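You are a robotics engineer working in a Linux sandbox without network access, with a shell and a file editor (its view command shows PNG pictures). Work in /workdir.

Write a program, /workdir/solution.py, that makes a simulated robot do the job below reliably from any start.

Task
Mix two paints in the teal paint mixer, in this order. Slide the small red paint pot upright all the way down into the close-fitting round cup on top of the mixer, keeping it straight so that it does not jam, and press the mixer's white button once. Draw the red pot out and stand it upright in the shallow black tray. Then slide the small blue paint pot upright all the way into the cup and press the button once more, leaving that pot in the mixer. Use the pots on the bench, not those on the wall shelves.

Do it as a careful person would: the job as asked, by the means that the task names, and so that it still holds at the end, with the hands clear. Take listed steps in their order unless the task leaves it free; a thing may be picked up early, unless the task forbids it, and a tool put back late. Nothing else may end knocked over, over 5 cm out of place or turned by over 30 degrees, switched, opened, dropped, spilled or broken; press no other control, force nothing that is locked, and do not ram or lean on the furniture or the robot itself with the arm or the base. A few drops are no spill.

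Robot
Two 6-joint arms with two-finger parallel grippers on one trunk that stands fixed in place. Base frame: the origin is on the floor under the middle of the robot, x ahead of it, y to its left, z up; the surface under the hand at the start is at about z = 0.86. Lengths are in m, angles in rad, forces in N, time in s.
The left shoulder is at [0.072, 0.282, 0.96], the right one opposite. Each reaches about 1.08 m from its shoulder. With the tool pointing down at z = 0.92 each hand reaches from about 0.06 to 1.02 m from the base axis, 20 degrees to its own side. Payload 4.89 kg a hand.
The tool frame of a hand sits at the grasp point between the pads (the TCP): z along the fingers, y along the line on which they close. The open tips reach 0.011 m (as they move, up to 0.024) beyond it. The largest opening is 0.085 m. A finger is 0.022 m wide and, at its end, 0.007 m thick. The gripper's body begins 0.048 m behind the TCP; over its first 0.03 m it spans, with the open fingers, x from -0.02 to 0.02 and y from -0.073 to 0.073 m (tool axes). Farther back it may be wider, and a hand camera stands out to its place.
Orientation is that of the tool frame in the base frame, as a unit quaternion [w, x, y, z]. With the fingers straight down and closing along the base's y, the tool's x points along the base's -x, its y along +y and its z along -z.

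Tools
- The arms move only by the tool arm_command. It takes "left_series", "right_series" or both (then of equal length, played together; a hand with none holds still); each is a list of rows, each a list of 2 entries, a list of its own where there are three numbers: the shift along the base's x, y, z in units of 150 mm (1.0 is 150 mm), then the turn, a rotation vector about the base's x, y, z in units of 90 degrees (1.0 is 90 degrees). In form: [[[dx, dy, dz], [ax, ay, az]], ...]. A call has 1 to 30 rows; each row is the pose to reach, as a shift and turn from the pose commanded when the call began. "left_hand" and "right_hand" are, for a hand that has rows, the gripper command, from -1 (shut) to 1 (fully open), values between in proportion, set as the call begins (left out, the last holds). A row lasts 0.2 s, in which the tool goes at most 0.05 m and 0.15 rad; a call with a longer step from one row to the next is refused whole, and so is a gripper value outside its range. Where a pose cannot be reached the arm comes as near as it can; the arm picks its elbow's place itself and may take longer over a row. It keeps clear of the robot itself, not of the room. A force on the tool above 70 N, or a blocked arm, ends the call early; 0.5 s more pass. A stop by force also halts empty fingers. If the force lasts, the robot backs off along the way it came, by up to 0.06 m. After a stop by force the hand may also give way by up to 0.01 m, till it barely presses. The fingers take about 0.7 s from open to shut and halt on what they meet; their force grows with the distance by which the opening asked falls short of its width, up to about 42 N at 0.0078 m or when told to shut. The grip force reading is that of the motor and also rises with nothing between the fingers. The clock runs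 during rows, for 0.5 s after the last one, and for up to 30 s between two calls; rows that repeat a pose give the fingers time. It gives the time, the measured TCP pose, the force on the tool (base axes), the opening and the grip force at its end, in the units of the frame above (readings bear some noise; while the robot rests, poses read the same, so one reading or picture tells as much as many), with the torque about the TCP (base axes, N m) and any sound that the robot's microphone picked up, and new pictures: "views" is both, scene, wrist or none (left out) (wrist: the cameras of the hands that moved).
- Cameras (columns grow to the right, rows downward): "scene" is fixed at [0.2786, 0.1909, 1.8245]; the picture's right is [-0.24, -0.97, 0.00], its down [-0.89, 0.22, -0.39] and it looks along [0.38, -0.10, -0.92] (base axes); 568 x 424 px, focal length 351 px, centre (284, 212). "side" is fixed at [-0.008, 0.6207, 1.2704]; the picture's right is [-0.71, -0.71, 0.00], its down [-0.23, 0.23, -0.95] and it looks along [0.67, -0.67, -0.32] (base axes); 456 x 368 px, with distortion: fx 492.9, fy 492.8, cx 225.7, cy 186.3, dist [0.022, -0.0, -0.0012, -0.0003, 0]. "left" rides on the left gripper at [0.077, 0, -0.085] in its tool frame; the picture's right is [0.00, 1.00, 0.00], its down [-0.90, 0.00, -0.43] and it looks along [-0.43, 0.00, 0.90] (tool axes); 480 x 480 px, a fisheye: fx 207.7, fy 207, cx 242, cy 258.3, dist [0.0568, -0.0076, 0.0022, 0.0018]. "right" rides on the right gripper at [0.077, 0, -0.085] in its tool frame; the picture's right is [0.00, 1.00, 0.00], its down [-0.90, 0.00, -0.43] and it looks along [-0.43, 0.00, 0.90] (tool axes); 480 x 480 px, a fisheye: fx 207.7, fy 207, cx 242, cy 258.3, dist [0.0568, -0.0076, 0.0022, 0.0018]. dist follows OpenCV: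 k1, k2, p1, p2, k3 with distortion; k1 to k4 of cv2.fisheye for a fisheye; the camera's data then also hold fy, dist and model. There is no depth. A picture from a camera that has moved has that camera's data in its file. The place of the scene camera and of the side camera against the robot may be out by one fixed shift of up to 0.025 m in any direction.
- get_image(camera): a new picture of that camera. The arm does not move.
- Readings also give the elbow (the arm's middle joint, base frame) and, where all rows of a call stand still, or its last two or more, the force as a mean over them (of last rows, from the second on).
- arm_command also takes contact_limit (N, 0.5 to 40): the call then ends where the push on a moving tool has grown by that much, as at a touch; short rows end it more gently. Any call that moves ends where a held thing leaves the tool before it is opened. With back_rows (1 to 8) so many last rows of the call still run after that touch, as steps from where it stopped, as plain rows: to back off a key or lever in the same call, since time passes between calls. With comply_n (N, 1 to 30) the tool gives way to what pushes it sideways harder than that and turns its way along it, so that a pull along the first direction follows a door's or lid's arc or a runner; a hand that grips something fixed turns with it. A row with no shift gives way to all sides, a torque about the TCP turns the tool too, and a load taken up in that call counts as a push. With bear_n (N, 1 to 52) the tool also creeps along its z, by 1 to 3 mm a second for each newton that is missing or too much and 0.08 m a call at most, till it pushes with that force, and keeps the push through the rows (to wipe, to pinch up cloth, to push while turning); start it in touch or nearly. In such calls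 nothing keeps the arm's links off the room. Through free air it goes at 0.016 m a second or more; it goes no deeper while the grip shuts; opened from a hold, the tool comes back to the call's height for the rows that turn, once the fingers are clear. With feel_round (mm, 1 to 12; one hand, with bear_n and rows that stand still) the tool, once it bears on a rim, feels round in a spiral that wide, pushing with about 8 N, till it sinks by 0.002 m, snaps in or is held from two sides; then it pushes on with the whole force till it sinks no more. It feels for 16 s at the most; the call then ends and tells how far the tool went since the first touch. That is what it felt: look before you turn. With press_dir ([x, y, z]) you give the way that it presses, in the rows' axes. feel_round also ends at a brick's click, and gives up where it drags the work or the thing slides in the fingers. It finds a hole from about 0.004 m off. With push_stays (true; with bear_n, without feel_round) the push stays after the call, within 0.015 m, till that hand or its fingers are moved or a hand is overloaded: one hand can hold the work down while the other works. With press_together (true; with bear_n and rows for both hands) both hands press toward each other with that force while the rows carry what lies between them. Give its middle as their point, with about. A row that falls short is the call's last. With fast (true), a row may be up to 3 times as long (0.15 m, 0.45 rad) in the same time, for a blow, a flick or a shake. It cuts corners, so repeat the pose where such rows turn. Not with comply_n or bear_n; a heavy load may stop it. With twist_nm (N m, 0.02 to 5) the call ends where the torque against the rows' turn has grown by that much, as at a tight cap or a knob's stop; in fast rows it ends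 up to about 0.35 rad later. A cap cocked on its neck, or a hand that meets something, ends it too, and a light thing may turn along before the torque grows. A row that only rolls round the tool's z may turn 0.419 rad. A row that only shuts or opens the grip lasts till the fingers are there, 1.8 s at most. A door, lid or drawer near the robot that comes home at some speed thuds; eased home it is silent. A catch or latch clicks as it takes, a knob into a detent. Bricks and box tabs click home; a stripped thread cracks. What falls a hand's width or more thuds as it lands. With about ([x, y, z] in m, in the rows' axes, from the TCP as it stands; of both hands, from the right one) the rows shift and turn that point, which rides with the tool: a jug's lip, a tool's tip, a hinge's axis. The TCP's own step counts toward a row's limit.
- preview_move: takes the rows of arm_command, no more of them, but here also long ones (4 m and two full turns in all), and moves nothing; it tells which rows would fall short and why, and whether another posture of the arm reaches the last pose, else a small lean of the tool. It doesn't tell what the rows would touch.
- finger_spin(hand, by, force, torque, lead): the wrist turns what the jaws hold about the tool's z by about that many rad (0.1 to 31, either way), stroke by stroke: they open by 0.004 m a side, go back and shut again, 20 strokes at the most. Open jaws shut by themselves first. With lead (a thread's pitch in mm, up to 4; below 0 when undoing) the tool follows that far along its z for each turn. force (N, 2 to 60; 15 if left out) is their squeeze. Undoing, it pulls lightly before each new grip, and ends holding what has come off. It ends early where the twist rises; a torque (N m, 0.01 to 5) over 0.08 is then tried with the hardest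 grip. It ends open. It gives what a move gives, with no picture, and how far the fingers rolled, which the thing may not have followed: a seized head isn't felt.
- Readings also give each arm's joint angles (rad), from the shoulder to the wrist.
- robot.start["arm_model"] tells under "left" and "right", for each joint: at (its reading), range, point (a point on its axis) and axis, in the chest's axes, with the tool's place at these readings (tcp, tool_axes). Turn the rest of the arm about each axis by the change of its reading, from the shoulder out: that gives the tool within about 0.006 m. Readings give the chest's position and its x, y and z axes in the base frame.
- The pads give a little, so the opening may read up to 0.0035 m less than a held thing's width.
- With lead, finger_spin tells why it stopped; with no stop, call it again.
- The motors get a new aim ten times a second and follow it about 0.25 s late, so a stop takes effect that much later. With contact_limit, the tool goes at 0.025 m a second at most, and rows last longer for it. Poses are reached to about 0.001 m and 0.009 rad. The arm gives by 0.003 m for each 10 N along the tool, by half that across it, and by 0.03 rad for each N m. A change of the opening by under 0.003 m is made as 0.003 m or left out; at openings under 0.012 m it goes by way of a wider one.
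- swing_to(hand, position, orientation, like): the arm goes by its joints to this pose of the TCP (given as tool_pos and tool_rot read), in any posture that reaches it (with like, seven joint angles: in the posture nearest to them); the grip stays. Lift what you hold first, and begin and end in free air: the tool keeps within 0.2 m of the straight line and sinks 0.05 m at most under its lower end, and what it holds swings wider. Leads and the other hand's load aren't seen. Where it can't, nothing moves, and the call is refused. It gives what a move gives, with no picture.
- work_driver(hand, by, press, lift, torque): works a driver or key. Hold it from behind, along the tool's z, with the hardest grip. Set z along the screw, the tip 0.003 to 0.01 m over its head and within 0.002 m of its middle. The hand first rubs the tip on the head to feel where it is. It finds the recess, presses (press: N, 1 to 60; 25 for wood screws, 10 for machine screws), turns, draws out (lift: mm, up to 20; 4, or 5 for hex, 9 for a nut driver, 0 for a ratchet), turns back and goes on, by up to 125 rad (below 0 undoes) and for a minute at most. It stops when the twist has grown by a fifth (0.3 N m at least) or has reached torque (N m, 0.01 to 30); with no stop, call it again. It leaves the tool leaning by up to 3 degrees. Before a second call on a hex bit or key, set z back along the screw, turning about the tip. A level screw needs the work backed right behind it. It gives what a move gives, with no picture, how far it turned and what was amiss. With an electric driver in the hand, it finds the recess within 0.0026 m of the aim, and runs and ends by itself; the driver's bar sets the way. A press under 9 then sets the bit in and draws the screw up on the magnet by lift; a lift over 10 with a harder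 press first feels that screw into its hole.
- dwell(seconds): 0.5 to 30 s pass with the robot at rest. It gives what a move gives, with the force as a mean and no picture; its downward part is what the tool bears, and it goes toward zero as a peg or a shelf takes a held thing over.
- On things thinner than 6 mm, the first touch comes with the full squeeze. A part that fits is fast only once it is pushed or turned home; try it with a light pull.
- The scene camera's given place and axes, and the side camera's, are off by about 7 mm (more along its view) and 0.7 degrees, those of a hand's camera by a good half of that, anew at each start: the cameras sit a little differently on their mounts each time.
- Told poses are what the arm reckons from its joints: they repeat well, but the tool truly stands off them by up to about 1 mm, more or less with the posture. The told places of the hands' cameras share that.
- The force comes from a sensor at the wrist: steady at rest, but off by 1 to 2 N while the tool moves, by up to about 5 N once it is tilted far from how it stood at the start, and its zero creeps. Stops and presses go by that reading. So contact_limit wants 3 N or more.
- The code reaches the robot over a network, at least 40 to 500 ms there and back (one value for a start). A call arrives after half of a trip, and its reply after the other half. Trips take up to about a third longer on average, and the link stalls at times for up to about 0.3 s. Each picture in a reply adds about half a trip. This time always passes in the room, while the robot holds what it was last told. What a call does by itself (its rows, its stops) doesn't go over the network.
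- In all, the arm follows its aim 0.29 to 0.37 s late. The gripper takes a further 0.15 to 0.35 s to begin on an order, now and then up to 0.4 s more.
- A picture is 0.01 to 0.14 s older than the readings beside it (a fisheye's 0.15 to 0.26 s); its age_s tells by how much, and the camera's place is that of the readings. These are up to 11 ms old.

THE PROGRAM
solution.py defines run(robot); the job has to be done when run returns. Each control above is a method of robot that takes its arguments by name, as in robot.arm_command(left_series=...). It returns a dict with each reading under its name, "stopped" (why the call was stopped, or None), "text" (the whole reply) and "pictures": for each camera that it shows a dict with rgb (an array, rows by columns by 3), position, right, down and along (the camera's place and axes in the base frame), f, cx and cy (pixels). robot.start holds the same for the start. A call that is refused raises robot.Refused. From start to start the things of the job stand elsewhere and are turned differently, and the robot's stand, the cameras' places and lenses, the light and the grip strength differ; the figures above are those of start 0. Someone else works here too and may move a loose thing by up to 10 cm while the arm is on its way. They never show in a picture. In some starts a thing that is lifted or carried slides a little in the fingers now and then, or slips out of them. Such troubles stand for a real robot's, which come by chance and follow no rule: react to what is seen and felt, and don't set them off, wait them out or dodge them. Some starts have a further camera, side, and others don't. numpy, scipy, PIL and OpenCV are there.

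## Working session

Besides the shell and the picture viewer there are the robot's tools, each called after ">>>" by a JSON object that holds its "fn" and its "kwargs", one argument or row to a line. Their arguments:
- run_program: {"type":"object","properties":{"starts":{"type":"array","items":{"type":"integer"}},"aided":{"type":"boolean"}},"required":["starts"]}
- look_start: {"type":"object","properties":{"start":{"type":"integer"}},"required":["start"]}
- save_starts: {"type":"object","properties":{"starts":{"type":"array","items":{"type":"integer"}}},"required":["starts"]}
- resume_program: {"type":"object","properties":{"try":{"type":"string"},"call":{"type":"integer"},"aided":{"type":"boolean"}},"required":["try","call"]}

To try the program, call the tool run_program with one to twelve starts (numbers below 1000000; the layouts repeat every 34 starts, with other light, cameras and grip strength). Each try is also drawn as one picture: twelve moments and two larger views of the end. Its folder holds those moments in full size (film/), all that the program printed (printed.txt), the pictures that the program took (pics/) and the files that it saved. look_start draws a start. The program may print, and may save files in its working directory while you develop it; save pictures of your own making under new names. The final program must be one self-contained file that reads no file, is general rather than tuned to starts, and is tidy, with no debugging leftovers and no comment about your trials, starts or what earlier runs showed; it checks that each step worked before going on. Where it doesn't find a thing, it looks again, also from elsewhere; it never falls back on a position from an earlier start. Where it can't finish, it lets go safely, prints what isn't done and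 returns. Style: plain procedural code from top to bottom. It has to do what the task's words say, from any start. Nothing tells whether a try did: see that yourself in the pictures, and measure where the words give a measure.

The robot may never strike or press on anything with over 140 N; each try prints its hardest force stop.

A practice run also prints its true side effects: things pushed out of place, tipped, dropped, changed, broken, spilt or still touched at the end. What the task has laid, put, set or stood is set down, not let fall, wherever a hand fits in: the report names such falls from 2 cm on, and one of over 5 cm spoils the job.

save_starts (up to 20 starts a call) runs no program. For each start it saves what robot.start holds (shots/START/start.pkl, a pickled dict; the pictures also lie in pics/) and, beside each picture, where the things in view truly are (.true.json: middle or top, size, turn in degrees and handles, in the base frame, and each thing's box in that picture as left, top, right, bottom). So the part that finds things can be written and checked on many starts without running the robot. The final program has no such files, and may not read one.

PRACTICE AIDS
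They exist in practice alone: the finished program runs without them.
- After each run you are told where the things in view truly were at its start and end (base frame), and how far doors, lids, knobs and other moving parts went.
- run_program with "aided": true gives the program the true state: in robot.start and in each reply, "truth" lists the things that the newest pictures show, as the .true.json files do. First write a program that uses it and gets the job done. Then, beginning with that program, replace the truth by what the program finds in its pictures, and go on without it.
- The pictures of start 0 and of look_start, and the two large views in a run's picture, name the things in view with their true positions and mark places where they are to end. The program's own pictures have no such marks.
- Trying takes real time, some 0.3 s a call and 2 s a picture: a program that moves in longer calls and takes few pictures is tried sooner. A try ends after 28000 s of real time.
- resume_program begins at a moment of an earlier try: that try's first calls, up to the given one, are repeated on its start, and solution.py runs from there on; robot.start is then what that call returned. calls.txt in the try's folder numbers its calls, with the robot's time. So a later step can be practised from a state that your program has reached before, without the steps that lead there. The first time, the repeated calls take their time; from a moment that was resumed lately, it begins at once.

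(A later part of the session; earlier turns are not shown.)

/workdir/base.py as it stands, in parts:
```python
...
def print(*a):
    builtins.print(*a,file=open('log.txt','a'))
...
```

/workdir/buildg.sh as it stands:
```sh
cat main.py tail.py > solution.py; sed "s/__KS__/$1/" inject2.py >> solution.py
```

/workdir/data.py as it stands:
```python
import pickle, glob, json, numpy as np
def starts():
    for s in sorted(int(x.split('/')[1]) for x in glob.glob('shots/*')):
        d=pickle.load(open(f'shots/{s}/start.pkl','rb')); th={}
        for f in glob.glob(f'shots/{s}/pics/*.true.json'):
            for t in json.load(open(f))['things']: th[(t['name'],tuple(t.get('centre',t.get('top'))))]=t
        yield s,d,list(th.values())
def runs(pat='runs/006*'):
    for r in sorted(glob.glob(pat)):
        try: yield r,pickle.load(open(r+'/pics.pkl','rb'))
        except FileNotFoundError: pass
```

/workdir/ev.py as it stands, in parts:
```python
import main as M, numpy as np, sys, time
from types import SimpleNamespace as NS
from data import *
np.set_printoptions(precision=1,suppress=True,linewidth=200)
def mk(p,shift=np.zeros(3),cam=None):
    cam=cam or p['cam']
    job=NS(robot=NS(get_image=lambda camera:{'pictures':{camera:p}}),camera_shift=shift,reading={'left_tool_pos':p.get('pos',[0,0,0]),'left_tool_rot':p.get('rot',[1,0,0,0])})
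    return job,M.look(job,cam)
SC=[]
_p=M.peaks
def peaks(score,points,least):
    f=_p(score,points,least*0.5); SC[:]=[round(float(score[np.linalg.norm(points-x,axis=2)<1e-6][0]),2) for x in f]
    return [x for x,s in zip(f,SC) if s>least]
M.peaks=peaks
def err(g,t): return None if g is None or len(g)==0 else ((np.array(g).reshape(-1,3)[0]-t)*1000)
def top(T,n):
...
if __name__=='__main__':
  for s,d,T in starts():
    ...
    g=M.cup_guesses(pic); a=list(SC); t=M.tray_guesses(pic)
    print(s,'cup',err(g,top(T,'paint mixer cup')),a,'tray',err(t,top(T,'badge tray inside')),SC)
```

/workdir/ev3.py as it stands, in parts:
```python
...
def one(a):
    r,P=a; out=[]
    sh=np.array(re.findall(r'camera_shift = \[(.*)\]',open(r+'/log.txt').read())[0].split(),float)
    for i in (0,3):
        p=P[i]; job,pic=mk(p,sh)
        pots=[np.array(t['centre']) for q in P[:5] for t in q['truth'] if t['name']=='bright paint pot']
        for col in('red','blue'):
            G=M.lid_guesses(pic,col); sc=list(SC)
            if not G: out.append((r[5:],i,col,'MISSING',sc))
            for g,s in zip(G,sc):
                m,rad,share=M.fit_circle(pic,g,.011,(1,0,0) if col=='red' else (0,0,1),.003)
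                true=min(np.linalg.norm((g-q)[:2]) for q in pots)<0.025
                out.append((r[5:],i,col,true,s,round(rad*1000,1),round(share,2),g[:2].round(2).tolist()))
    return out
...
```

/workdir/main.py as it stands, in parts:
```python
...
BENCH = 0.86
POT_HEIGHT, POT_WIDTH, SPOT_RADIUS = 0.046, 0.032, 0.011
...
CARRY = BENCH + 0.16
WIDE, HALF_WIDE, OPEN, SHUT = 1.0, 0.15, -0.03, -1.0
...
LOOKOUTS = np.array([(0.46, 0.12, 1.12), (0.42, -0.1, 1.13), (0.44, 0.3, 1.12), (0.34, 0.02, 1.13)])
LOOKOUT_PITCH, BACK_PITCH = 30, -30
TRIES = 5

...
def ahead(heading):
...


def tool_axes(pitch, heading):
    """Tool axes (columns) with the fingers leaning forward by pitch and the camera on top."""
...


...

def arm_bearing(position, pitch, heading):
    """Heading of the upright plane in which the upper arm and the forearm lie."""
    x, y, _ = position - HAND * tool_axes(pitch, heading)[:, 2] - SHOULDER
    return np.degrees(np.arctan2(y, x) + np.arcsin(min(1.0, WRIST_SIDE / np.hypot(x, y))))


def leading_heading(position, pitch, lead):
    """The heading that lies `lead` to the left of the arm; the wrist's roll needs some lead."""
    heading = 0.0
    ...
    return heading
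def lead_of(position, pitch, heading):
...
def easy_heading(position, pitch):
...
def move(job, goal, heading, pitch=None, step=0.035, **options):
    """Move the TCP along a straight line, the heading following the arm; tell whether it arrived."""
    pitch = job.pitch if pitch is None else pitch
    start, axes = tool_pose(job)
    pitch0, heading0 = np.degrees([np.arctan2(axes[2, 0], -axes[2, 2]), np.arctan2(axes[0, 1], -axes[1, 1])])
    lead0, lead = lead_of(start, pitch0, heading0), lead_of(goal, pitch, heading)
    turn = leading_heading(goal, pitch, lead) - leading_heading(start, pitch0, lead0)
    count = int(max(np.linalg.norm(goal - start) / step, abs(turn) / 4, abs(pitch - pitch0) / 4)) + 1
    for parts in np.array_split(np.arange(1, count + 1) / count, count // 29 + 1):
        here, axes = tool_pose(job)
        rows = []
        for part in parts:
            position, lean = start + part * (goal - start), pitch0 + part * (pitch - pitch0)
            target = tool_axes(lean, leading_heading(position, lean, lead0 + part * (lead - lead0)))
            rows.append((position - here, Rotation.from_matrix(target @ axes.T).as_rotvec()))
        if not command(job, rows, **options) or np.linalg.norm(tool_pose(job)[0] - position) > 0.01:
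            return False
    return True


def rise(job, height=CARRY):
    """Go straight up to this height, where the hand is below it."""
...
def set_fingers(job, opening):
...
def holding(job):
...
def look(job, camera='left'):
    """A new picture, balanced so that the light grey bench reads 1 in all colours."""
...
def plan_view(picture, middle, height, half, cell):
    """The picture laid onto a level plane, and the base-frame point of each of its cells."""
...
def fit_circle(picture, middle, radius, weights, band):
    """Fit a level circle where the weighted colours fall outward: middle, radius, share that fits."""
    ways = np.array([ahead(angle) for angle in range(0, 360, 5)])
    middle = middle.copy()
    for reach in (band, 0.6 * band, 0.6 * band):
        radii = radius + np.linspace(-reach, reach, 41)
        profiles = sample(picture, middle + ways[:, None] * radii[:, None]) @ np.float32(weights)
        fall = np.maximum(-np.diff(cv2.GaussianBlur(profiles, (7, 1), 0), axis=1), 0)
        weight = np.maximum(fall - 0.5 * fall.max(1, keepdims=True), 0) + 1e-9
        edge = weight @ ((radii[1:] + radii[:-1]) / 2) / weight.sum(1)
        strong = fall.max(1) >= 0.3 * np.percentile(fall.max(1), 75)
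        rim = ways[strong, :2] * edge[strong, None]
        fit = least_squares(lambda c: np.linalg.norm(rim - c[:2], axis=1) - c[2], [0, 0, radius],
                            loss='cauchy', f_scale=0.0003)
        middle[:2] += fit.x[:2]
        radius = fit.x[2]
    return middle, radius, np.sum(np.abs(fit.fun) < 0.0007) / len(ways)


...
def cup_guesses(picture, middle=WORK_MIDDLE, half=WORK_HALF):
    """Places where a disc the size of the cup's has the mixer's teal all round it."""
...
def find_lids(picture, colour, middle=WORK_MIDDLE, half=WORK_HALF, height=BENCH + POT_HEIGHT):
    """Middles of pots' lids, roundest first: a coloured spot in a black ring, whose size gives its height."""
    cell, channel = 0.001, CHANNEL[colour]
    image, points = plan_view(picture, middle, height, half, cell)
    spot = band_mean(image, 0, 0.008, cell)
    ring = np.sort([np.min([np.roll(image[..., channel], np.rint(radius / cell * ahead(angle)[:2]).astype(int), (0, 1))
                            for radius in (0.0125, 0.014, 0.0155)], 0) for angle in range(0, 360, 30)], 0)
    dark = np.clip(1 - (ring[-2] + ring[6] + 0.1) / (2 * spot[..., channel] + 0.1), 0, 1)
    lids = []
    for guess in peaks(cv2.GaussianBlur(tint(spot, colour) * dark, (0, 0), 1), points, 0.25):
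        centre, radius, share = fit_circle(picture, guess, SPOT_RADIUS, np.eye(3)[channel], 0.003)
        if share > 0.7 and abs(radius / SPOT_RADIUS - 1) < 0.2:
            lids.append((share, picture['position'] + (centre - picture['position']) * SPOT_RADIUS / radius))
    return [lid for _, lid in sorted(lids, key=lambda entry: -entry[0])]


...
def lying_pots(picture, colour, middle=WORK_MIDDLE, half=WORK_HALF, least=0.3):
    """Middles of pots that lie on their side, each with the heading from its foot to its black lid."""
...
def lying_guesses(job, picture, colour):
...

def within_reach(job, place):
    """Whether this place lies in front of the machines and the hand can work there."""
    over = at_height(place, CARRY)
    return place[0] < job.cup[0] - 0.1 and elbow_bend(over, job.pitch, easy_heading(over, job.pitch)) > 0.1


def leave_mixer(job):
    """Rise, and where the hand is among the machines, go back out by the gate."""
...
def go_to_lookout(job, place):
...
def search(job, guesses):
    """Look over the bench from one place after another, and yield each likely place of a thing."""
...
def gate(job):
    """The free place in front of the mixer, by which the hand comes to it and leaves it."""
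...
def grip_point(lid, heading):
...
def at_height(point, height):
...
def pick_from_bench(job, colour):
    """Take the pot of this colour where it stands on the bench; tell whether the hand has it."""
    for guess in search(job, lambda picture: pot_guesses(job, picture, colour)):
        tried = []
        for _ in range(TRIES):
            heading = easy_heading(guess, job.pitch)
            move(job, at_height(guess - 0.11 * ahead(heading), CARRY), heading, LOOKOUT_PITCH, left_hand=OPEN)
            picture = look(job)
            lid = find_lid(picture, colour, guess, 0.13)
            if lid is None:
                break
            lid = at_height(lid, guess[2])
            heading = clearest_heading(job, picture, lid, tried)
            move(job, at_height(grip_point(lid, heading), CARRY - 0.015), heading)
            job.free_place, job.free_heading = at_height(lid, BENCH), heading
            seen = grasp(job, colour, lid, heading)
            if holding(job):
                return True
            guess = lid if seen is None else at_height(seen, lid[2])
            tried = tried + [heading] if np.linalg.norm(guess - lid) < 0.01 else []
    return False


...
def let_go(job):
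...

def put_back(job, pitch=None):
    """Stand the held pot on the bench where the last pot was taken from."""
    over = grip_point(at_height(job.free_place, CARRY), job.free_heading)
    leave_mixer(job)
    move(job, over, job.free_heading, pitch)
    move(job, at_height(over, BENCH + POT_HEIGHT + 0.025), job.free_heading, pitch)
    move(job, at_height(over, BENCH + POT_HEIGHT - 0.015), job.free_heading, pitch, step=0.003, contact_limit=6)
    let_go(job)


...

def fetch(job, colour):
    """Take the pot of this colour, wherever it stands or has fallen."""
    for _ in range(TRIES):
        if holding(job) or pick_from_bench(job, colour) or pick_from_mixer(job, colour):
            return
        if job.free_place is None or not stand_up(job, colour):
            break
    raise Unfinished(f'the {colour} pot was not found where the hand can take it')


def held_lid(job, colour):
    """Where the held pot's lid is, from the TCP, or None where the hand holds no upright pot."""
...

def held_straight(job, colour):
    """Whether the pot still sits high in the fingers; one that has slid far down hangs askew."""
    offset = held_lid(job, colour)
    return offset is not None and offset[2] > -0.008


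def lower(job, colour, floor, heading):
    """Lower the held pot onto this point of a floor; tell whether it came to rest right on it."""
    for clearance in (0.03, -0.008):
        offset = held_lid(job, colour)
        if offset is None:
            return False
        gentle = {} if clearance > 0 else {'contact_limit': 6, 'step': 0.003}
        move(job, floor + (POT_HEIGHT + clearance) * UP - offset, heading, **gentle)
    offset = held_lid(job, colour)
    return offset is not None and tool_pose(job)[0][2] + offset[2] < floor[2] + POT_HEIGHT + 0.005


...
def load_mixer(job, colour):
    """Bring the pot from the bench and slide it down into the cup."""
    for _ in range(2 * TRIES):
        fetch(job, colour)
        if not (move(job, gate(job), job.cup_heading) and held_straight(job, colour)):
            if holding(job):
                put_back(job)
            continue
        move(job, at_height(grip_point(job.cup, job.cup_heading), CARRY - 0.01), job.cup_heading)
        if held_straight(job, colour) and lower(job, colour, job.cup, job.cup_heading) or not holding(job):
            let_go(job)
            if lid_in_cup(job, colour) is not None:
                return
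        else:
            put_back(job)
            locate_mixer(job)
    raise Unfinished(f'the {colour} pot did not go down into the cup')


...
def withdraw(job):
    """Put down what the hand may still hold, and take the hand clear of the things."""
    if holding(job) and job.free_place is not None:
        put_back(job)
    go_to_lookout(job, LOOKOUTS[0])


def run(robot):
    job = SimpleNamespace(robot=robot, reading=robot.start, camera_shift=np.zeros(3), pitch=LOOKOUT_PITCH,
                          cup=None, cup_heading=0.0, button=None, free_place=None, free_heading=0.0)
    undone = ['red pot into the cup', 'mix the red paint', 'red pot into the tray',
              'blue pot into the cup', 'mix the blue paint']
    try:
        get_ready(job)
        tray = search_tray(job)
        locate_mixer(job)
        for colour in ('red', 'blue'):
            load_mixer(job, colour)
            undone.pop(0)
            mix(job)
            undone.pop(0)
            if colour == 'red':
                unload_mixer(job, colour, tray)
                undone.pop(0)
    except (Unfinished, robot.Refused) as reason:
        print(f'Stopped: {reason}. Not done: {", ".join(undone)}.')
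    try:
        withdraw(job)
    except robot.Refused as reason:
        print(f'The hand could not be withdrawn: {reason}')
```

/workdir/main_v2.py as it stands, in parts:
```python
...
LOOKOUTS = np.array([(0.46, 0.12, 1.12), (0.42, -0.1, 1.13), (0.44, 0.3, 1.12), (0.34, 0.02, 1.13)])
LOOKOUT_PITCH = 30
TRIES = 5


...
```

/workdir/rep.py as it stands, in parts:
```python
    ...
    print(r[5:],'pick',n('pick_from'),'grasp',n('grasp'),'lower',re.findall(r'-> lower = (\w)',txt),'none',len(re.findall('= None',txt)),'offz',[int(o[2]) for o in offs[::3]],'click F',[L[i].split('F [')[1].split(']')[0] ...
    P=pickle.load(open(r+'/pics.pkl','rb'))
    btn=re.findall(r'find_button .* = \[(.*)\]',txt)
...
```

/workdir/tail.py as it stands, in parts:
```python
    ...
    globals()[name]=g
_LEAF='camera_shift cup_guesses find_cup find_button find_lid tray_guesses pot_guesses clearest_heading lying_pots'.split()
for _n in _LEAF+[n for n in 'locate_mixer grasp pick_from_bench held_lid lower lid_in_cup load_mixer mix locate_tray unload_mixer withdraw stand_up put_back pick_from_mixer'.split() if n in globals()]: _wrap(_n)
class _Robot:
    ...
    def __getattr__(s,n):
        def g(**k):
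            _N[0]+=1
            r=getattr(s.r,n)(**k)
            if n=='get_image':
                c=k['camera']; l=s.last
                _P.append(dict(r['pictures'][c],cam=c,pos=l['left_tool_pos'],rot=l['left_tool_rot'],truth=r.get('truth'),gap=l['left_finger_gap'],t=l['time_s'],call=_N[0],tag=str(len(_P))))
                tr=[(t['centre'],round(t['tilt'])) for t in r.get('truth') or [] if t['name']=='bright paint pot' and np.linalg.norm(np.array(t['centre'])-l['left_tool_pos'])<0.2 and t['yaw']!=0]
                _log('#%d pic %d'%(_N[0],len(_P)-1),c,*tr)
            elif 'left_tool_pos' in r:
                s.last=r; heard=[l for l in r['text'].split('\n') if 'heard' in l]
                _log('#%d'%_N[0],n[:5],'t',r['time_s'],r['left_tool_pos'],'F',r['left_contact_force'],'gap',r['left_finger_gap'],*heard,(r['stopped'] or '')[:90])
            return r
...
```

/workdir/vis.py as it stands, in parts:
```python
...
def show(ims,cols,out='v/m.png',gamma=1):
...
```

```bash
cd /workdir && cat > ev6.py <<'E'
from ev import *
import re,pickle,glob,types
from multiprocessing import Pool
src=open('main.py').read()
def variant(th):
    m=types.ModuleType('m'); exec(re.sub(r"fall.max\(1\) >= [0-9.]+ \*","fall.max(1) >= %g *"%th,src),m.__dict__); return m
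V={t:variant(t) for t in (0.3,0.15,0.08)}
def one(r):
    P=pickle.load(open(r+'/pics.pkl','rb')); txt=open(r+'/log.txt').read(); L=txt.split('\n'); out=[]
    sh=np.array(re.findall(r'camera_shift = \[(.*)\]',txt)[0].split(),float); k=None
    for l in L:
        m=re.search(r'pic (\d+)',l)
        if m: k=int(m.group(1))
        m=re.search(r'-> find_lid (\w+) \[(.*?)\]',l); g=re.search(r'-> pot_guesses . (\w+)',l); c=re.search(r'-> find_cup \[(.*?)\]',l)
        if not(m or g or c): continue
        p=P[k]; job,pic=mk(p,sh); T=p['truth'] or []
        if c:
            near=np.array(c.group(1).split(),float); t=top(T,'paint mixer cup')
            out.append((r,k,'cup',True,[ (lambda f:(f[2],np.linalg.norm((f[0]-t)[:2])*1000,0))(V[v].fit_circle(pic,M.cup_guesses(pic,near,.07)[0],.0295,(1,-.5,-.5),.005)) for v in V])); continue
        col=(m or g).group(1); args=(np.array(m.group(2).split(),float),0.14,float(m.group(2).split()[2])) if m else ()
        pots=[np.array(t['centre'])+[0,0,.023] for t in T if t['name']=='bright paint pot' and t['tilt']<20]
        G=[]; fc=M.fit_circle; M.fit_circle=lambda *a:(G.append(a),(a[1],1,0))[1]; M.find_lids(pic,col,*args); M.fit_circle=fc
        for a in G:
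            d=[np.linalg.norm((a[1]-q)[:2]) for q in pots]; true=bool(d) and min(d)<0.025; res=[]
            for v in V:
                ce,ra,share=V[v].fit_circle(*a); lid=pic['position']+(ce-pic['position'])*.011/ra
                e=(lid-pots[int(np.argmin(d))])*1000 if true else np.zeros(3)
                res.append((share*(abs(ra/.011-1)<.2),np.hypot(*e[:2]),e[2]))
            out.append((r,k,'near' if m else 'far',true,res))
    return out
R=[o for l in Pool(4).map(one,[r for r in sorted(glob.glob('runs/01[0134]*'))]) for o in l]
np.set_printoptions(precision=2)
for kind in('cup','near','far'):
    for true in (True,False):
        A=np.array([o[4] for o in R if o[2]==kind and o[3]==true])
        if not len(A): continue
        print(kind,true,len(A))
        for i,v in enumerate(V): print('  ',v,'share',np.percentile(A[:,i,0],[0,1,5,50,95,99,100]),'err',np.nanpercentile(A[:,i,1],[50,95]),'dz',np.percentile(A[:,i,2],[5,50,95]))
for o in R:
    if o[2]!='cup' and (o[3] and o[4][1][0]<.75 or not o[3] and o[4][1][0]>.6): print(o[0][5:],*o[1:4],[round(x[0],2) for x in o[4]])
E
timeout 570 python ev6.py | head -70
```

```text
cup True 29
   0.3 share [0.76 0.77 0.78 0.86 0.94 0.94 0.94] err [0.67 1.46] dz [0. 0. 0.]
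   0.15 share [0.76 0.77 0.78 0.86 0.94 0.94 0.94] err [0.68 1.46] dz [0. 0. 0.]
   0.08 share [0.76 0.77 0.78 0.86 0.94 0.94 0.94] err [0.68 1.46] dz [0. 0. 0.]
near True 576
   0.3 share [0.53 0.62 0.93 1.   1.   1.   1.  ] err [0.74 1.66] dz [-2.87 -0.75  2.53]
   0.15 share [0.65 1.   1.   1.   1.   1.   1.  ] err [0.74 1.66] dz [-2.8  -0.76  2.53]
   0.08 share [0.67 1.   1.   1.   1.   1.   1.  ] err [0.74 1.66] dz [-2.8  -0.76  2.53]
near False 372
   0.3 share [0.   0.   0.   0.25 0.54 0.62 0.68] err [0. 0.] dz [0. 0. 0.]
   0.15 share [0.   0.   0.   0.33 0.62 0.65 0.68] err [0. 0.] dz [0. 0. 0.]
   0.08 share [0.   0.   0.   0.44 0.65 0.69 0.72] err [0. 0.] dz [0. 0. 0.]
far True 69
   0.3 share [0.64 0.72 0.96 1.   1.   1.   1.  ] err [1.77 9.89] dz [-10.44   1.19   5.86]
   0.15 share [0.   0.52 0.96 1.   1.   1.   1.  ] err [ 1.85 11.81] dz [-12.28   1.19   5.86]
   0.08 share [0.   0.52 0.96 1.   1.   1.   1.  ] err [ 1.85 11.81] dz [-12.28   1.14   5.86]
far False 135
   0.3 share [0.   0.   0.   0.33 0.97 1.   1.  ] err [0. 0.] dz [0. 0. 0.]
   0.15 share [0.   0.   0.   0.49 0.97 1.   1.  ] err [0. 0.] dz [0. 0. 0.]
   0.08 share [0.   0.   0.   0.56 0.97 1.   1.  ] err [0. 0.] dz [0. 0. 0.]
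010_start20 11 near False [np.float64(0.5), np.float64(0.61), np.float64(0.57)]
010_start20 14 near False [np.float64(0.57), np.float64(0.62), np.float64(0.65)]
010_start21 9 far False [np.float64(0.56), np.float64(0.89), np.float64(0.89)]
010_start21 9 far False [np.float64(0.72), np.float64(0.74), np.float64(0.71)]
010_start21 15 near False [np.float64(0.54), np.float64(0.62), np.float64(0.65)]
010_start23 13 near False [np.float64(0.51), np.float64(0.61), np.float64(0.61)]
010_start25 15 near False [np.float64(0.54), np.float64(0.65), np.float64(0.64)]
010_start25 29 near False [np.float64(0.57), np.float64(0.62), np.float64(0.67)]
010_start26 14 near False [np.float64(0.47), np.float64(0.61), np.float64(0.54)]
010_start26 24 near False [np.float64(0.0), np.float64(0.61), np.float64(0.65)]
010_start26 25 near False [np.float64(0.6), np.float64(0.64), np.float64(0.64)]
010_start6 9 far False [np.float64(0.82), np.float64(0.82), np.float64(0.82)]
010_start6 13 near False [np.float64(0.56), np.float64(0.62), np.float64(0.68)]
011_start28 13 far False [np.float64(0.79), np.float64(0.9), np.float64(0.92)]
011_start29 9 far False [np.float64(0.74), np.float64(0.79), np.float64(0.79)]
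011_start29 9 far False [np.float64(0.62), np.float64(0.67), np.float64(0.67)]
011_start29 13 near False [np.float64(0.57), np.float64(0.64), np.float64(0.67)]
011_start29 14 near False [np.float64(0.61), np.float64(0.64), np.float64(0.64)]
011_start29 29 far False [np.float64(0.81), np.float64(0.88), np.float64(0.82)]
011_start29 29 far False [np.float64(0.71), np.float64(0.71), np.float64(0.74)]
011_start30 9 far False [np.float64(0.64), np.float64(0.72), np.float64(0.74)]
011_start30 14 far False [np.float64(0.74), np.float64(0.79), np.float64(0.85)]
011_start30 15 far False [np.float64(0.58), np.float64(0.64), np.float64(0.64)]
011_start30 15 far False [np.float64(0.58), np.float64(0.62), np.float64(0.65)]
011_start30 16 far False [np.float64(0.51), np.float64(0.68), np.float64(0.69)]
011_start30 17 far False [np.float64(0.57), np.float64(0.64), np.float64(0.65)]
011_start30 17 far False [np.float64(0.6), np.float64(0.74), np.float64(0.67)]
011_start30 19 far False [np.float64(0.58), np.float64(0.62), np.float64(0.62)]
011_start30 19 far False [np.float64(0.57), np.float64(0.71), np.float64(0.68)]
011_start30 21 far False [np.float64(0.57), np.float64(0.62), np.float64(0.62)]
011_start30 21 far False [np.float64(0.57), np.float64(0.65), np.float64(0.65)]
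011_start31 9 far False [np.float64(0.79), np.float64(0.85), np.float64(0.89)]
011_start31 13 near True [np.float64(0.65), np.float64(0.65), np.float64(0.67)]
011_start31 13 near False [np.float64(0.43), np.float64(0.61), np.float64(0.58)]
011_start31 14 far False [np.float64(1.0), np.float64(1.0), np.float64(1.0)]
011_start31 14 far False [np.float64(0.88), np.float64(0.9), np.float64(0.94)]
011_start31 15 far False [np.float64(1.0), np.float64(1.0), np.float64(1.0)]
011_start31 16 far False [np.float64(1.0), np.float64(1.0), np.float64(1.0)]
011_start31 17 far False [np.float64(1.0), np.float64(1.0), np.float64(1.0)]
011_start31 18 far False [np.float64(0.83), np.float64(0.92), np.float64(0.92)]
011_start31 19 far False [np.float64(1.0), np.float64(1.0), np.float64(1.0)]
011_start31 20 far False [np.float64(1.0), np.float64(1.0), np.float64(1.0)]
011_start31 21 far False [np.float64(1.0), np.float64(1.0), np.float64(1.0)]
011_start32 9 far False [np.float64(0.79), np.float64(0.75), np.float64(0.75)]
011_start32 31 far False [np.float64(0.57), np.float64(0.85), np.float64(0.88)]
011_start33 17 near False [np.float64(0.54), np.float64(0.64), np.float64(0.64)]
011_start33 28 near False [np.float64(0.47), np.float64(0.68), np.float64(0.58)]
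013_start1 42 far False [np.float64(0.75), np.float64(0.78), np.float64(0.82)]
013_start2 15 near False [np.float64(0.68), np.float64(0.64), np.float64(0.67)]
013_start2 18 near False [np.float64(0.54), np.float64(0.62), np.float64(0.57)]
```

```bash
cd /workdir && python - <<'E'
s=open('main.py').read()
def rep(a,b):
    global s
    assert s.count(a)==1,a
    s=s.replace(a,b)
def between(a,b,new):
    global s
    i=s.index(a); j=s.index(b,i)
    s=s[:i]+new+s[j:]
rep("fall.max(1) >= 0.3 *","fall.max(1) >= 0.12 *")
rep("if share > 0.7 and abs(radius / SPOT","if share > 0.75 and abs(radius / SPOT")
between('def held_straight(','def lower(','''def slid_far(job, colour):
    """Whether the held pot has slid so far down in the fingers that it may hang askew."""
    offset = held_lid(job, colour)
    return offset is not None and offset[2] < -0.008


''')
rep('''        if not (move(job, gate(job), job.cup_heading) and held_straight(job, colour)):
            if holding(job):
                put_back(job)
            continue
''','''        arrived = move(job, gate(job), job.cup_heading)
        if slid_far(job, colour):
            put_back(job)
        if not (arrived and holding(job)):
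            continue
''')
rep("if held_straight(job, colour) and lower(","if not slid_far(job, colour) and lower(")
rep('''    count = int(max(np.linalg.norm(goal - start) / step, abs(turn) / 4, abs(pitch - pitch0) / 4)) + 1
''','''    skew = Rotation.from_matrix(axes @ tool_axes(pitch0, heading0).T).as_rotvec()
    swing = max(abs(turn), abs(pitch - pitch0)) + np.degrees(np.linalg.norm(skew))
    count = int(max(np.linalg.norm(goal - start) / step, swing / 4)) + 1
''')
rep('''            rows.append((position - here, Rotation.from_matrix(target @ axes.T).as_rotvec()))
''','''            rotation = Rotation.from_rotvec((1 - part) * skew) * Rotation.from_matrix(target @ axes.T)
            rows.append((position - here, rotation.as_rotvec()))
''')
between('def put_back(','def fetch(','''def set_down(job, place, heading, pitch=None):
    """Stand the held pot on this free place of the bench."""
    over = grip_point(at_height(place, CARRY), heading)
    leave_mixer(job)
    move(job, over, heading, pitch)
    move(job, at_height(over, BENCH + POT_HEIGHT + 0.025), heading, pitch)
    move(job, at_height(over, BENCH + POT_HEIGHT - 0.02), heading, pitch, step=0.003, contact_limit=6)
    let_go(job)


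def stand_up(job, colour):
    """Take a lying pot from above, tip the hand over till the pot is upright, and stand it by the bench's edge."""
    go_to_lookout(job, LOOKOUTS[-1])
    place = clear_edge_place(job, look(job))
    for guess in search(job, lambda picture: lying_guesses(job, picture, colour)):
        heading = easy_heading(guess, LOOKOUT_PITCH)
        move(job, at_height(guess - 0.08 * ahead(heading), CARRY), heading, LOOKOUT_PITCH, left_hand=HALF_WIDE)
        found = lying_pots(look(job), colour, guess, 0.07, 0.45)
        if not found:
            continue
        middle, heading = found[0]
        grip = at_height(middle + 0.005 * ahead(heading), BENCH + 0.025)
        lead = np.clip(lead_of(grip, 0, heading), 10, 350)
        aloft, over, down = ((point, leading_heading(point, 0, lead), 0)
                             for point in (LOOKOUTS[0], at_height(grip, CARRY - 0.03), grip))
        go_to_lookout(job, LOOKOUTS[0])
        if move(job, *aloft) and move(job, *over, contact_limit=10) and move(job, *down, contact_limit=6):
            set_fingers(job, SHUT)
        rise(job)
        move(job, *aloft)
        go_to_lookout(job, LOOKOUTS[0])
        if holding(job):
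            set_down(job, place, TIPPED_HEADING, TIPPED_PITCH)
            return True
    return False


''')
rep('''def within_reach(''','''def clear_edge_place(job, picture):
    """A place by the bench's front edge, with bare bench round it and to its right, for the tipped hand."""
    image, points = plan_view(picture, (job.cup[0] - 0.5, 0.05), BENCH, (0.15, 0.3), 0.005)
    bare = image.min(2) > np.maximum(0.4, 0.75 * image.max(2))
    edge = np.argmax(bare.mean(1) > 0.5)
    room = np.convolve(bare[edge:edge + 22].mean(0), np.hanning(56), 'same')
    return points[edge + 10, room.argmax()] + [0, 0.04, 0]


def within_reach(''')
rep("LOOKOUT_PITCH, BACK_PITCH = 30, -30\n","LOOKOUT_PITCH = 30\nTIPPED_PITCH, TIPPED_HEADING = 74, 40\n")
rep("if job.free_place is None or not stand_up(job, colour):","if not stand_up(job, colour):")
rep("job.free_place, job.free_heading = at_height(lid, BENCH), heading","job.taken_from = lid, heading")
s=s.replace("put_back(job)","set_down(job, *job.taken_from)")
rep("job.free_place is not None","job.taken_from is not None")
rep("free_place=None, free_heading=0.0)","taken_from=None)")
open('main.py','w').write(s)
t=open('tail.py').read()
t=t.replace("lying_pots'","lying_pots clear_edge_place'").replace("put_back","set_down")
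open('tail.py','w').write(t)
E
python - <<'E'
from ev import *
import cv2
from vis import show
np.set_printoptions(precision=3)
ims=[]
for r,P in list(runs('runs/011*'))+list(runs('runs/01[34]*')):
    for p in P:
        if p['cam']=='left' and np.linalg.norm(np.array(p['pos'])-M.LOOKOUTS[-1])<0.01:
            job,pic=mk(p); job.cup=top(P[0]['truth']+P[3]['truth'],'paint mixer cup'); pl=M.clear_edge_place(job,pic); print(r,job.cup,pl)
            im,pts=M.plan_view(pic,(job.cup[0]-.45,.05),.86,(.15,.3),.002); im=np.clip(im*200,0,255).astype(np.uint8)
            im[np.linalg.norm(pts-pl,axis=2)<.012]=(0,255,0); ims.append(im[::-1,::-1]); break
show(ims,4)
E
```

```text
runs/011_start28 [0.935 0.04  0.926] [0.455 0.28  0.86 ]
runs/011_start29 [0.985 0.04  0.926] [0.5  0.08 0.86]
runs/011_start30 [0.935 0.04  0.926] [0.46  0.045 0.86 ]
runs/011_start31 [0.935 0.04  0.926] [0.455 0.12  0.86 ]
runs/013_start1 [ 0.935 -0.01   0.926] [0.45  0.065 0.86 ]
runs/013_start4 [ 0.935 -0.06   0.926] [ 0.46  -0.075  0.86 ]
runs/013_start7 [ 0.935 -0.01   0.926] [ 0.46 -0.03  0.86]
runs/014_start10 [ 0.885 -0.06   0.926] [0.41 0.1  0.86]
runs/014_start17 [ 0.885 -0.01   0.926] [0.405 0.21  0.86 ]
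runs/014_start8 [0.985 0.04  0.926] [0.5   0.115 0.86 ]
```

View /workdir/v/m.png

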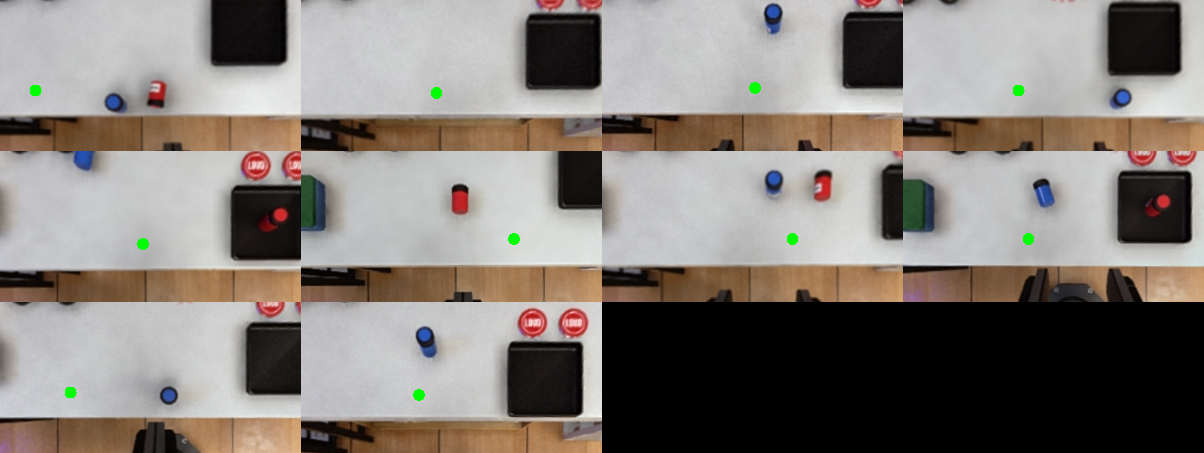

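```bash
cd /workdir && sh buildg.sh "[(1,-55,0,0.035),(1,-55,70,0.035),(1,-55,140,0.035),(1,-55,20,0.035)]"; python -c "import ast;ast.parse(open('solution.py').read())"
```

```text
(no output)
```

>>> {"fn": "run_program", "kwargs": {
  "starts": [8,17,2,10],
  "aided": true
}}

```text
start 8: the program ran to its end; ended at 308 s after 182 calls; force stops 0; side effects: none; picture: runs/015_start8/film.png
truly, at the start (base frame, m): bright paint pot middle [0.736, -0.033, 0.883], turned 158.0 degrees; paint mixer cup top [0.985, 0.04, 0.926], turned -90.0 degrees; paint mixer shake button middle [0.915, 0.07, 0.923], slid to -0.0 (shut 0.0, open 0.002); badge tray inside top [0.523, -0.13, 0.863], turned 0.0 degrees; bright paint pot middle [0.586, 0.092, 0.883], turned 65.0 degrees; sponge middle [0.57, 0.43, 0.876]; raw robot casting middle [0.705, 0.26, 0.896], turned -90.0 degrees; raw dragon casting middle [0.705, 0.35, 0.913], turned -90.0 degrees; badge tray middle [0.523, -0.13, 0.87], turned 0.0 degrees; water jug middle [0.645, 0.57, 0.932], turned -90.0 degrees; badge press lever middle [0.848, -0.15, 1.191], turned to -0.0 degrees (shut 0.0, open 35.0)
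truly, at the end (base frame, m): bright paint pot middle [0.524, -0.129, 0.887], turned -12.0 degrees; paint mixer cup top [0.985, 0.04, 0.926], turned -17.0 degrees; paint mixer shake button middle [0.915, 0.07, 0.923], slid to -0.0 (shut 0.0, open 0.002); badge tray inside top [0.523, -0.13, 0.863], turned 0.0 degrees; bright paint pot middle [0.985, 0.041, 0.949], turned -50.0 degrees; badge tray middle [0.523, -0.13, 0.87], turned 0.0 degrees; raw robot casting middle [0.705, 0.26, 0.896], turned -90.0 degrees; bright paint pot middle [0.738, 0.03, 0.883], turned 0.0 degrees; badge blank middle [0.638, -0.11, 0.862], turned -90.0 degrees; raw dragon casting middle [0.705, 0.35, 0.913], turned -90.0 degrees; sponge middle [0.57, 0.43, 0.876]; badge blank middle [0.638, -0.19, 0.862], turned -90.0 degrees
truly, parts that move: paint mixer shake button slides from 0 (shut) to 2 (open) mm: -0 at the start, -0 to 2.5 on the way, -0 at the end; badge press lever turns from 0 (shut) to 35 (open) degrees: -0 at the start, -0 to -0 on the way, -0 at the end; badge press ram slides from 0 (shut) to 87 (open) mm: -0 at the start, -0 to -0 on the way, -0 at the end; curing box start button slides from 0 (shut) to 2 (open) mm: -0 at the start, -0 to -0 on the way, -0 at the end; paint mixer spinning cup turns from 0 (shut) to 360 (open) degrees: 0 at the start, -1142.2 to 487 on the way, 287.5 at the end; curing box hood turns from 0 (shut) to 85 (open) degrees: -0 at the start, -0 to -0 on the way, -0 at the end; sleeve sealer dwell knob turns from 0 (shut) to 60 (open) degrees: 0 at the start, 0 to 0 on the way, 0 at the end

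start 17: the program ran to its end; ended at 153 s after 77 calls; force stops 0; side effects: paint was dropped, not set down; bright paint pot was let fall 10 cm into its place; picture: runs/015_start17/film.png
truly, at the start (base frame, m): bright paint pot middle [0.386, -0.062, 0.883], turned 179.0 degrees; paint mixer cup top [0.885, -0.01, 0.926], turned -90.0 degrees; paint mixer shake button middle [0.815, 0.02, 0.923], slid to -0.0 (shut 0.0, open 0.002); badge tray inside top [0.47, -0.218, 0.863], turned 0.0 degrees; bright paint pot middle [0.396, 0.006, 0.883], turned -133.0 degrees; badge press lever middle [0.748, -0.2, 1.191], turned to -0.0 degrees (shut 0.0, open 35.0); badge tray middle [0.47, -0.218, 0.87], turned 0.0 degrees; badge press ram middle [0.77, -0.2, 1.043], slid to -0.0 (shut 0.0, open 0.087); badge blank middle [0.585, -0.198, 0.862], turned -90.0 degrees; badge blank middle [0.585, -0.278, 0.862], turned -90.0 degrees
truly, at the end (base frame, m): bright paint pot middle [0.383, -0.094, 0.883], turned 146.0 degrees; paint mixer cup top [0.885, -0.01, 0.926], turned -90.0 degrees; paint mixer shake button middle [0.815, 0.02, 0.923], slid to -0.0 (shut 0.0, open 0.002); badge tray inside top [0.47, -0.218, 0.863], turned 0.0 degrees; bright paint pot middle [0.396, 0.006, 0.883], turned -133.0 degrees; raw robot casting middle [0.605, 0.21, 0.896], turned -90.0 degrees; raw dragon casting middle [0.605, 0.3, 0.913], turned -90.0 degrees; sponge middle [0.47, 0.38, 0.876]; bright paint pot middle [0.685, -0.058, 0.883], turned 0.0 degrees; curing box start button middle [0.72, 0.28, 0.903], slid to -0.0 (shut 0.0, open 0.002); night bus bagged disc middle [0.506, -0.549, 0.876], turned -86.0 degrees; slow tide bagged disc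 middle [0.505, -0.55, 0.865], turned -90.0 degrees; badge tray middle [0.47, -0.218, 0.87], turned 0.0 degrees; badge blank middle [0.585, -0.198, 0.862], turned -90.0 degrees; curing box hood middle [0.864, 0.21, 0.985], turned to -0.0 degrees (shut 0.0, open 85.0); badge press lever middle [0.748, -0.2, 1.191], turned to -0.0 degrees (shut 0.0, open 35.0)
truly, parts that move: paint mixer shake button slides from 0 (shut) to 2 (open) mm: -0 at the start, -0 to -0 on the way, -0 at the end; badge press lever turns from 0 (shut) to 35 (open) degrees: -0 at the start, -0 to -0 on the way, -0 at the end; badge press ram slides from 0 (shut) to 87 (open) mm: -0 at the start, -0 to -0 on the way, -0 at the end; curing box start button slides from 0 (shut) to 2 (open) mm: -0 at the start, -0 to -0 on the way, -0 at the end; paint mixer spinning cup turns from 0 (shut) to 360 (open) degrees: 0 at the start, 0 to 0 on the way, 0 at the end; curing box hood turns from 0 (shut) to 85 (open) degrees: -0 at the start, -0 to -0 on the way, -0 at the end; sleeve sealer dwell knob turns from 0 (shut) to 60 (open) degrees: 0 at the start, 0 to 0 on the way, 0 at the end; ultrasonic bath start button slides from 0 (shut) to 2 (open) mm: -0 at the start, -0 to -0 on the way, -0 at the end
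Stopped: the red pot was not found where the hand can take it. Not done: red pot into the cup, mix the red paint, red pot into the tray, blue pot into the cup, mix the blue paint.

start 2: the program ran to its end; ended at 240 s after 142 calls; force stops 0; side effects: none; picture: runs/015_start2/film.png
truly, at the start (base frame, m): bright paint pot middle [0.703, -0.048, 0.883], turned 115.0 degrees; paint mixer cup top [0.935, -0.01, 0.926], turned -90.0 degrees; paint mixer shake button middle [0.865, 0.02, 0.923], slid to -0.0 (shut 0.0, open 0.002); badge tray inside top [0.52, -0.125, 0.863], turned 0.0 degrees; bright paint pot middle [0.484, 0.08, 0.883], turned 63.0 degrees; badge press lever middle [0.798, -0.2, 1.191], turned to -0.0 degrees (shut 0.0, open 35.0); raw robot casting middle [0.655, 0.21, 0.896], turned -90.0 degrees; raw dragon casting middle [0.655, 0.3, 0.913], turned -90.0 degrees; sponge middle [0.52, 0.38, 0.876]; badge press ram middle [0.82, -0.2, 1.043], slid to -0.0 (shut 0.0, open 0.087); badge tray middle [0.52, -0.125, 0.87], turned 0.0 degrees; curing box start button middle [0.77, 0.28, 0.903], slid to -0.0 (shut 0.0, open 0.002); badge blank middle [0.635, -0.185, 0.862], turned -90.0 degrees; water jug middle [0.595, 0.52, 0.932], turned -90.0 degrees; badge blank middle [0.635, -0.105, 0.862], turned -90.0 degrees; bright paint pot middle [0.735, 0.035, 0.883], turned 0.0 degrees
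truly, at the end (base frame, m): bright paint pot middle [0.524, -0.124, 0.887], turned 173.0 degrees; paint mixer cup top [0.935, -0.01, 0.926], turned 45.0 degrees; paint mixer shake button middle [0.865, 0.02, 0.923], slid to -0.0 (shut 0.0, open 0.002); badge tray inside top [0.52, -0.125, 0.863], turned 0.0 degrees; bright paint pot middle [0.935, -0.01, 0.949], turned 131.0 degrees; raw robot casting middle [0.655, 0.21, 0.896], turned -90.0 degrees; raw dragon casting middle [0.655, 0.3, 0.913], turned -90.0 degrees; badge tray middle [0.52, -0.125, 0.87], turned 0.0 degrees; sponge middle [0.52, 0.38, 0.876]; bright paint pot middle [0.735, 0.035, 0.883], turned 0.0 degrees; badge blank middle [0.635, -0.105, 0.862], turned -90.0 degrees; curing box start button middle [0.77, 0.28, 0.903], slid to -0.0 (shut 0.0, open 0.002); badge blank middle [0.635, -0.185, 0.862], turned -90.0 degrees; night bus bagged disc middle [0.556, -0.549, 0.876], turned -86.0 degrees; slow tide bagged disc middle [0.555, -0.55, 0.865], turned -90.0 degrees
truly, parts that move: paint mixer shake button slides from 0 (shut) to 2 (open) mm: -0 at the start, -0 to 2.5 on the way, -0 at the end; badge press lever turns from 0 (shut) to 35 (open) degrees: -0 at the start, -0 to -0 on the way, -0 at the end; badge press ram slides from 0 (shut) to 87 (open) mm: -0 at the start, -0 to -0 on the way, -0 at the end; curing box start button slides from 0 (shut) to 2 (open) mm: -0 at the start, -0 to -0 on the way, -0 at the end; paint mixer spinning cup turns from 0 (shut) to 360 (open) degrees: 0 at the start, -940.6 to 855 on the way, -135.5 at the end; curing box hood turns from 0 (shut) to 85 (open) degrees: -0 at the start, -0 to -0 on the way, -0 at the end; sleeve sealer dwell knob turns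 from 0 (shut) to 60 (open) degrees: 0 at the start, 0 to 0 on the way, 0 at the end

start 10: the program ran to its end; ended at 246 s after 143 calls; force stops 0; side effects: none; picture: runs/015_start10/film.png
truly, at the start (base frame, m): bright paint pot middle [0.395, 0.177, 0.883], turned 81.0 degrees; paint mixer cup top [0.885, -0.06, 0.926], turned -90.0 degrees; paint mixer shake button middle [0.815, -0.03, 0.923], slid to -0.0 (shut 0.0, open 0.002); badge tray inside top [0.47, -0.141, 0.863], turned 0.0 degrees; bright paint pot middle [0.501, 0.05, 0.883], turned 132.0 degrees; badge press lever middle [0.748, -0.25, 1.191], turned to -0.0 degrees (shut 0.0, open 35.0); badge press ram middle [0.77, -0.25, 1.043], slid to -0.0 (shut 0.0, open 0.087); badge blank middle [0.585, -0.201, 0.862], turned -90.0 degrees; badge tray middle [0.47, -0.141, 0.87], turned 0.0 degrees; badge blank middle [0.585, -0.121, 0.862], turned -90.0 degrees; raw dragon casting middle [0.605, 0.25, 0.913], turned -90.0 degrees; raw robot casting middle [0.605, 0.16, 0.896], turned -90.0 degrees; sponge middle [0.47, 0.33, 0.876]; curing box start button middle [0.72, 0.23, 0.903], slid to -0.0 (shut 0.0, open 0.002); water jug middle [0.545, 0.47, 0.932], turned -90.0 degrees; sleeve sealer dwell knob middle [0.7, -0.475, 0.919], turned to 0.0 degrees (shut 0.0, open 60.0)
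truly, at the end (base frame, m): bright paint pot middle [0.47, -0.141, 0.887], turned 69.0 degrees; paint mixer cup top [0.885, -0.06, 0.926], turned 167.0 degrees; paint mixer shake button middle [0.815, -0.03, 0.923], slid to -0.0 (shut 0.0, open 0.002); badge tray inside top [0.47, -0.141, 0.863], turned 0.0 degrees; bright paint pot middle [0.885, -0.059, 0.949], turned 29.0 degrees; raw robot casting middle [0.605, 0.16, 0.896], turned -90.0 degrees; raw dragon casting middle [0.605, 0.25, 0.913], turned -90.0 degrees; sponge middle [0.47, 0.33, 0.876]; bright paint pot middle [0.685, 0.019, 0.883], turned 0.0 degrees; curing box start button middle [0.72, 0.23, 0.903], slid to -0.0 (shut 0.0, open 0.002); badge tray middle [0.47, -0.141, 0.87], turned 0.0 degrees; badge blank middle [0.585, -0.121, 0.862], turned -90.0 degrees; water jug middle [0.545, 0.47, 0.932], turned -90.0 degrees; night bus bagged disc middle [0.506, -0.599, 0.876], turned -86.0 degrees; slow tide bagged disc middle [0.505, -0.6, 0.865], turned -90.0 degrees; curing box hood middle [0.864, 0.16, 0.985], turned to -0.0 degrees (shut 0.0, open 85.0)
truly, parts that move: paint mixer shake button slides from 0 (shut) to 2 (open) mm: -0 at the start, -0 to 2.5 on the way, -0 at the end; badge press lever turns from 0 (shut) to 35 (open) degrees: -0 at the start, -0 to -0 on the way, -0 at the end; badge press ram slides from 0 (shut) to 87 (open) mm: -0 at the start, -0 to -0 on the way, -0 at the end; curing box start button slides from 0 (shut) to 2 (open) mm: -0 at the start, -0 to -0 on the way, -0 at the end; sleeve sealer dwell knob turns from 0 (shut) to 60 (open) degrees: 0 at the start, 0 to 0 on the way, 0 at the end; curing box hood turns from 0 (shut) to 85 (open) degrees: -0 at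 the start, -0 to -0 on the way, -0 at the end; ultrasonic bath start button slides from 0 (shut) to 2 (open) mm: -0 at the start, -0 to -0 on the way, -0 at the end; paint mixer spinning cup turns from 0 (shut) to 360 (open) degrees: 0 at the start, -328 to 937 on the way, 823.3 at the end
```

```bash
cd /workdir && sed -n '/stand_up/,/-> stand_up/p' runs/015_start8/log.txt | cut -c1-130 | sed 's/F \[[^]]*\]//' | head -30; echo; sed -n '/FAULT now/,$p' runs/015_start17/log.txt | cut -c1-170 | sed 's/F \[[^]]*\]//' | head -24; grep -c "left the tool" runs/015*/log.txt; grep -c stand_up runs/015*/log.txt
```

```text
  stand_up red
   #51 arm_c t 91.0 [0.3402, 0.02, 1.1295]  gap 0.0413 
   #52 pic 21 left
   -> clear_edge_place . = [0.5006 0.12   0.86  ]
   #53 arm_c t 93.3 [0.4605, 0.1201, 1.1204]  gap 0.0413 
   #54 pic 22 left
   -> lying_pots red = [(array([ 0.74 , -0.018,  0.882]), 132)]
   #55 arm_c t 97.4 [0.6593, -0.0183, 1.0199]  gap 0.0492 
   #56 pic 23 left ([0.738, -0.017, 0.876], 88) ([0.586, 0.092, 0.883], 0)
   -> lying_pots red [ 0.74  -0.018  0.882] = [(array([ 0.74 , -0.018,  0.882]), 132)]
   #57 arm_c t 100.5 [0.4604, 0.1202, 1.1197]  gap 0.0492 
   #58 arm_c t 104.9 [0.4604, 0.12, 1.1204]  gap 0.0492 
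   #59 arm_c t 109.3 [0.46, 0.1198, 1.1203]  gap 0.0492 
   #60 arm_c t 123.8 [0.7363, -0.0145, 0.9894]  gap 0.0492 
   #61 arm_c t 128.9 [0.7366, -0.0144, 0.8854]  gap 0.0492 
   #62 arm_c t 131.6 [0.7366, -0.0144, 0.8856]  gap 0.0319 
   #63 arm_c t 133.8 [0.7368, -0.0141, 1.0193]  gap 0.0319 
   #64 arm_c t 136.9 [0.46, 0.12, 1.1205]  gap 0.0319 
   #65 arm_c t 141.3 [0.4604, 0.1198, 1.12]  gap 0.0319 
   #66 arm_c t 145.8 [0.4596, 0.1203, 1.1204]  gap 0.0319 
   set_down [0.5006 0.12   0.86  ] 40 74
    #67 arm_c t 148.4 [0.4907, 0.1157, 1.0314]  gap 0.0319 
    #68 arm_c t 149.4 [0.4906, 0.1159, 1.027]  gap 0.0319 
    #69 arm_c t 150.7 [0.4905, 0.116, 1.0257]  gap 0.0319 
    #70 arm_c t 153.3 [0.4905, 0.116, 1.0257]  gap 0.0415 heard: thud 
  -> stand_up = True

    FAULT now
    #33 arm_c t 49.6 [0.3798, -0.0662, 0.9388]  gap 0.0316 
    #34 arm_c t 55.1 [0.3804, -0.0656, 0.9394]  gap 0.0316 
    #35 arm_c t 57.0 [0.3802, -0.0657, 0.9395]  gap 0.0464 
    #36 arm_c t 58.3 [0.3798, -0.0655, 0.9892]  gap 0.0464 
    #37 arm_c t 63.8 [0.3798, -0.0666, 0.9891]  gap 0.0 
   -> grasp = [ 0.3856 -0.0617  0.906 ]
   #38 arm_c t 67.0 [0.2761, -0.061, 1.0206]  gap 0.0413 
   #39 pic 14 left ([0.377, -0.057, 0.876], 88) ([0.396, 0.006, 0.883], 0)
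   -> find_lid red [ 0.3856 -0.0617  0.906 ] = None
   #40 arm_c t 69.3 [0.4203, -0.1001, 1.1294]  gap 0.0413 
   #41 pic 15 left
   -> pot_guesses . red = []
   #42 pic 16 scene
   -> pot_guesses . red = []
   #43 arm_c t 73.6 [0.4394, 0.3001, 1.12]  gap 0.0413 
   #44 pic 17 left
   -> pot_guesses . red = []
   #45 pic 18 scene
   -> pot_guesses . red = []
   #46 arm_c t 77.3 [0.34, 0.0193, 1.1299]  gap 0.0413 
   #47 pic 19 left
   -> pot_guesses . red = []
   #48 pic 20 scene
runs/015_start10/log.txt:0
runs/015_start17/log.txt:1
runs/015_start2/log.txt:0
runs/015_start8/log.txt:0
runs/015_start10/log.txt:0
runs/015_start17/log.txt:2
runs/015_start2/log.txt:0
runs/015_start8/log.txt:2
```

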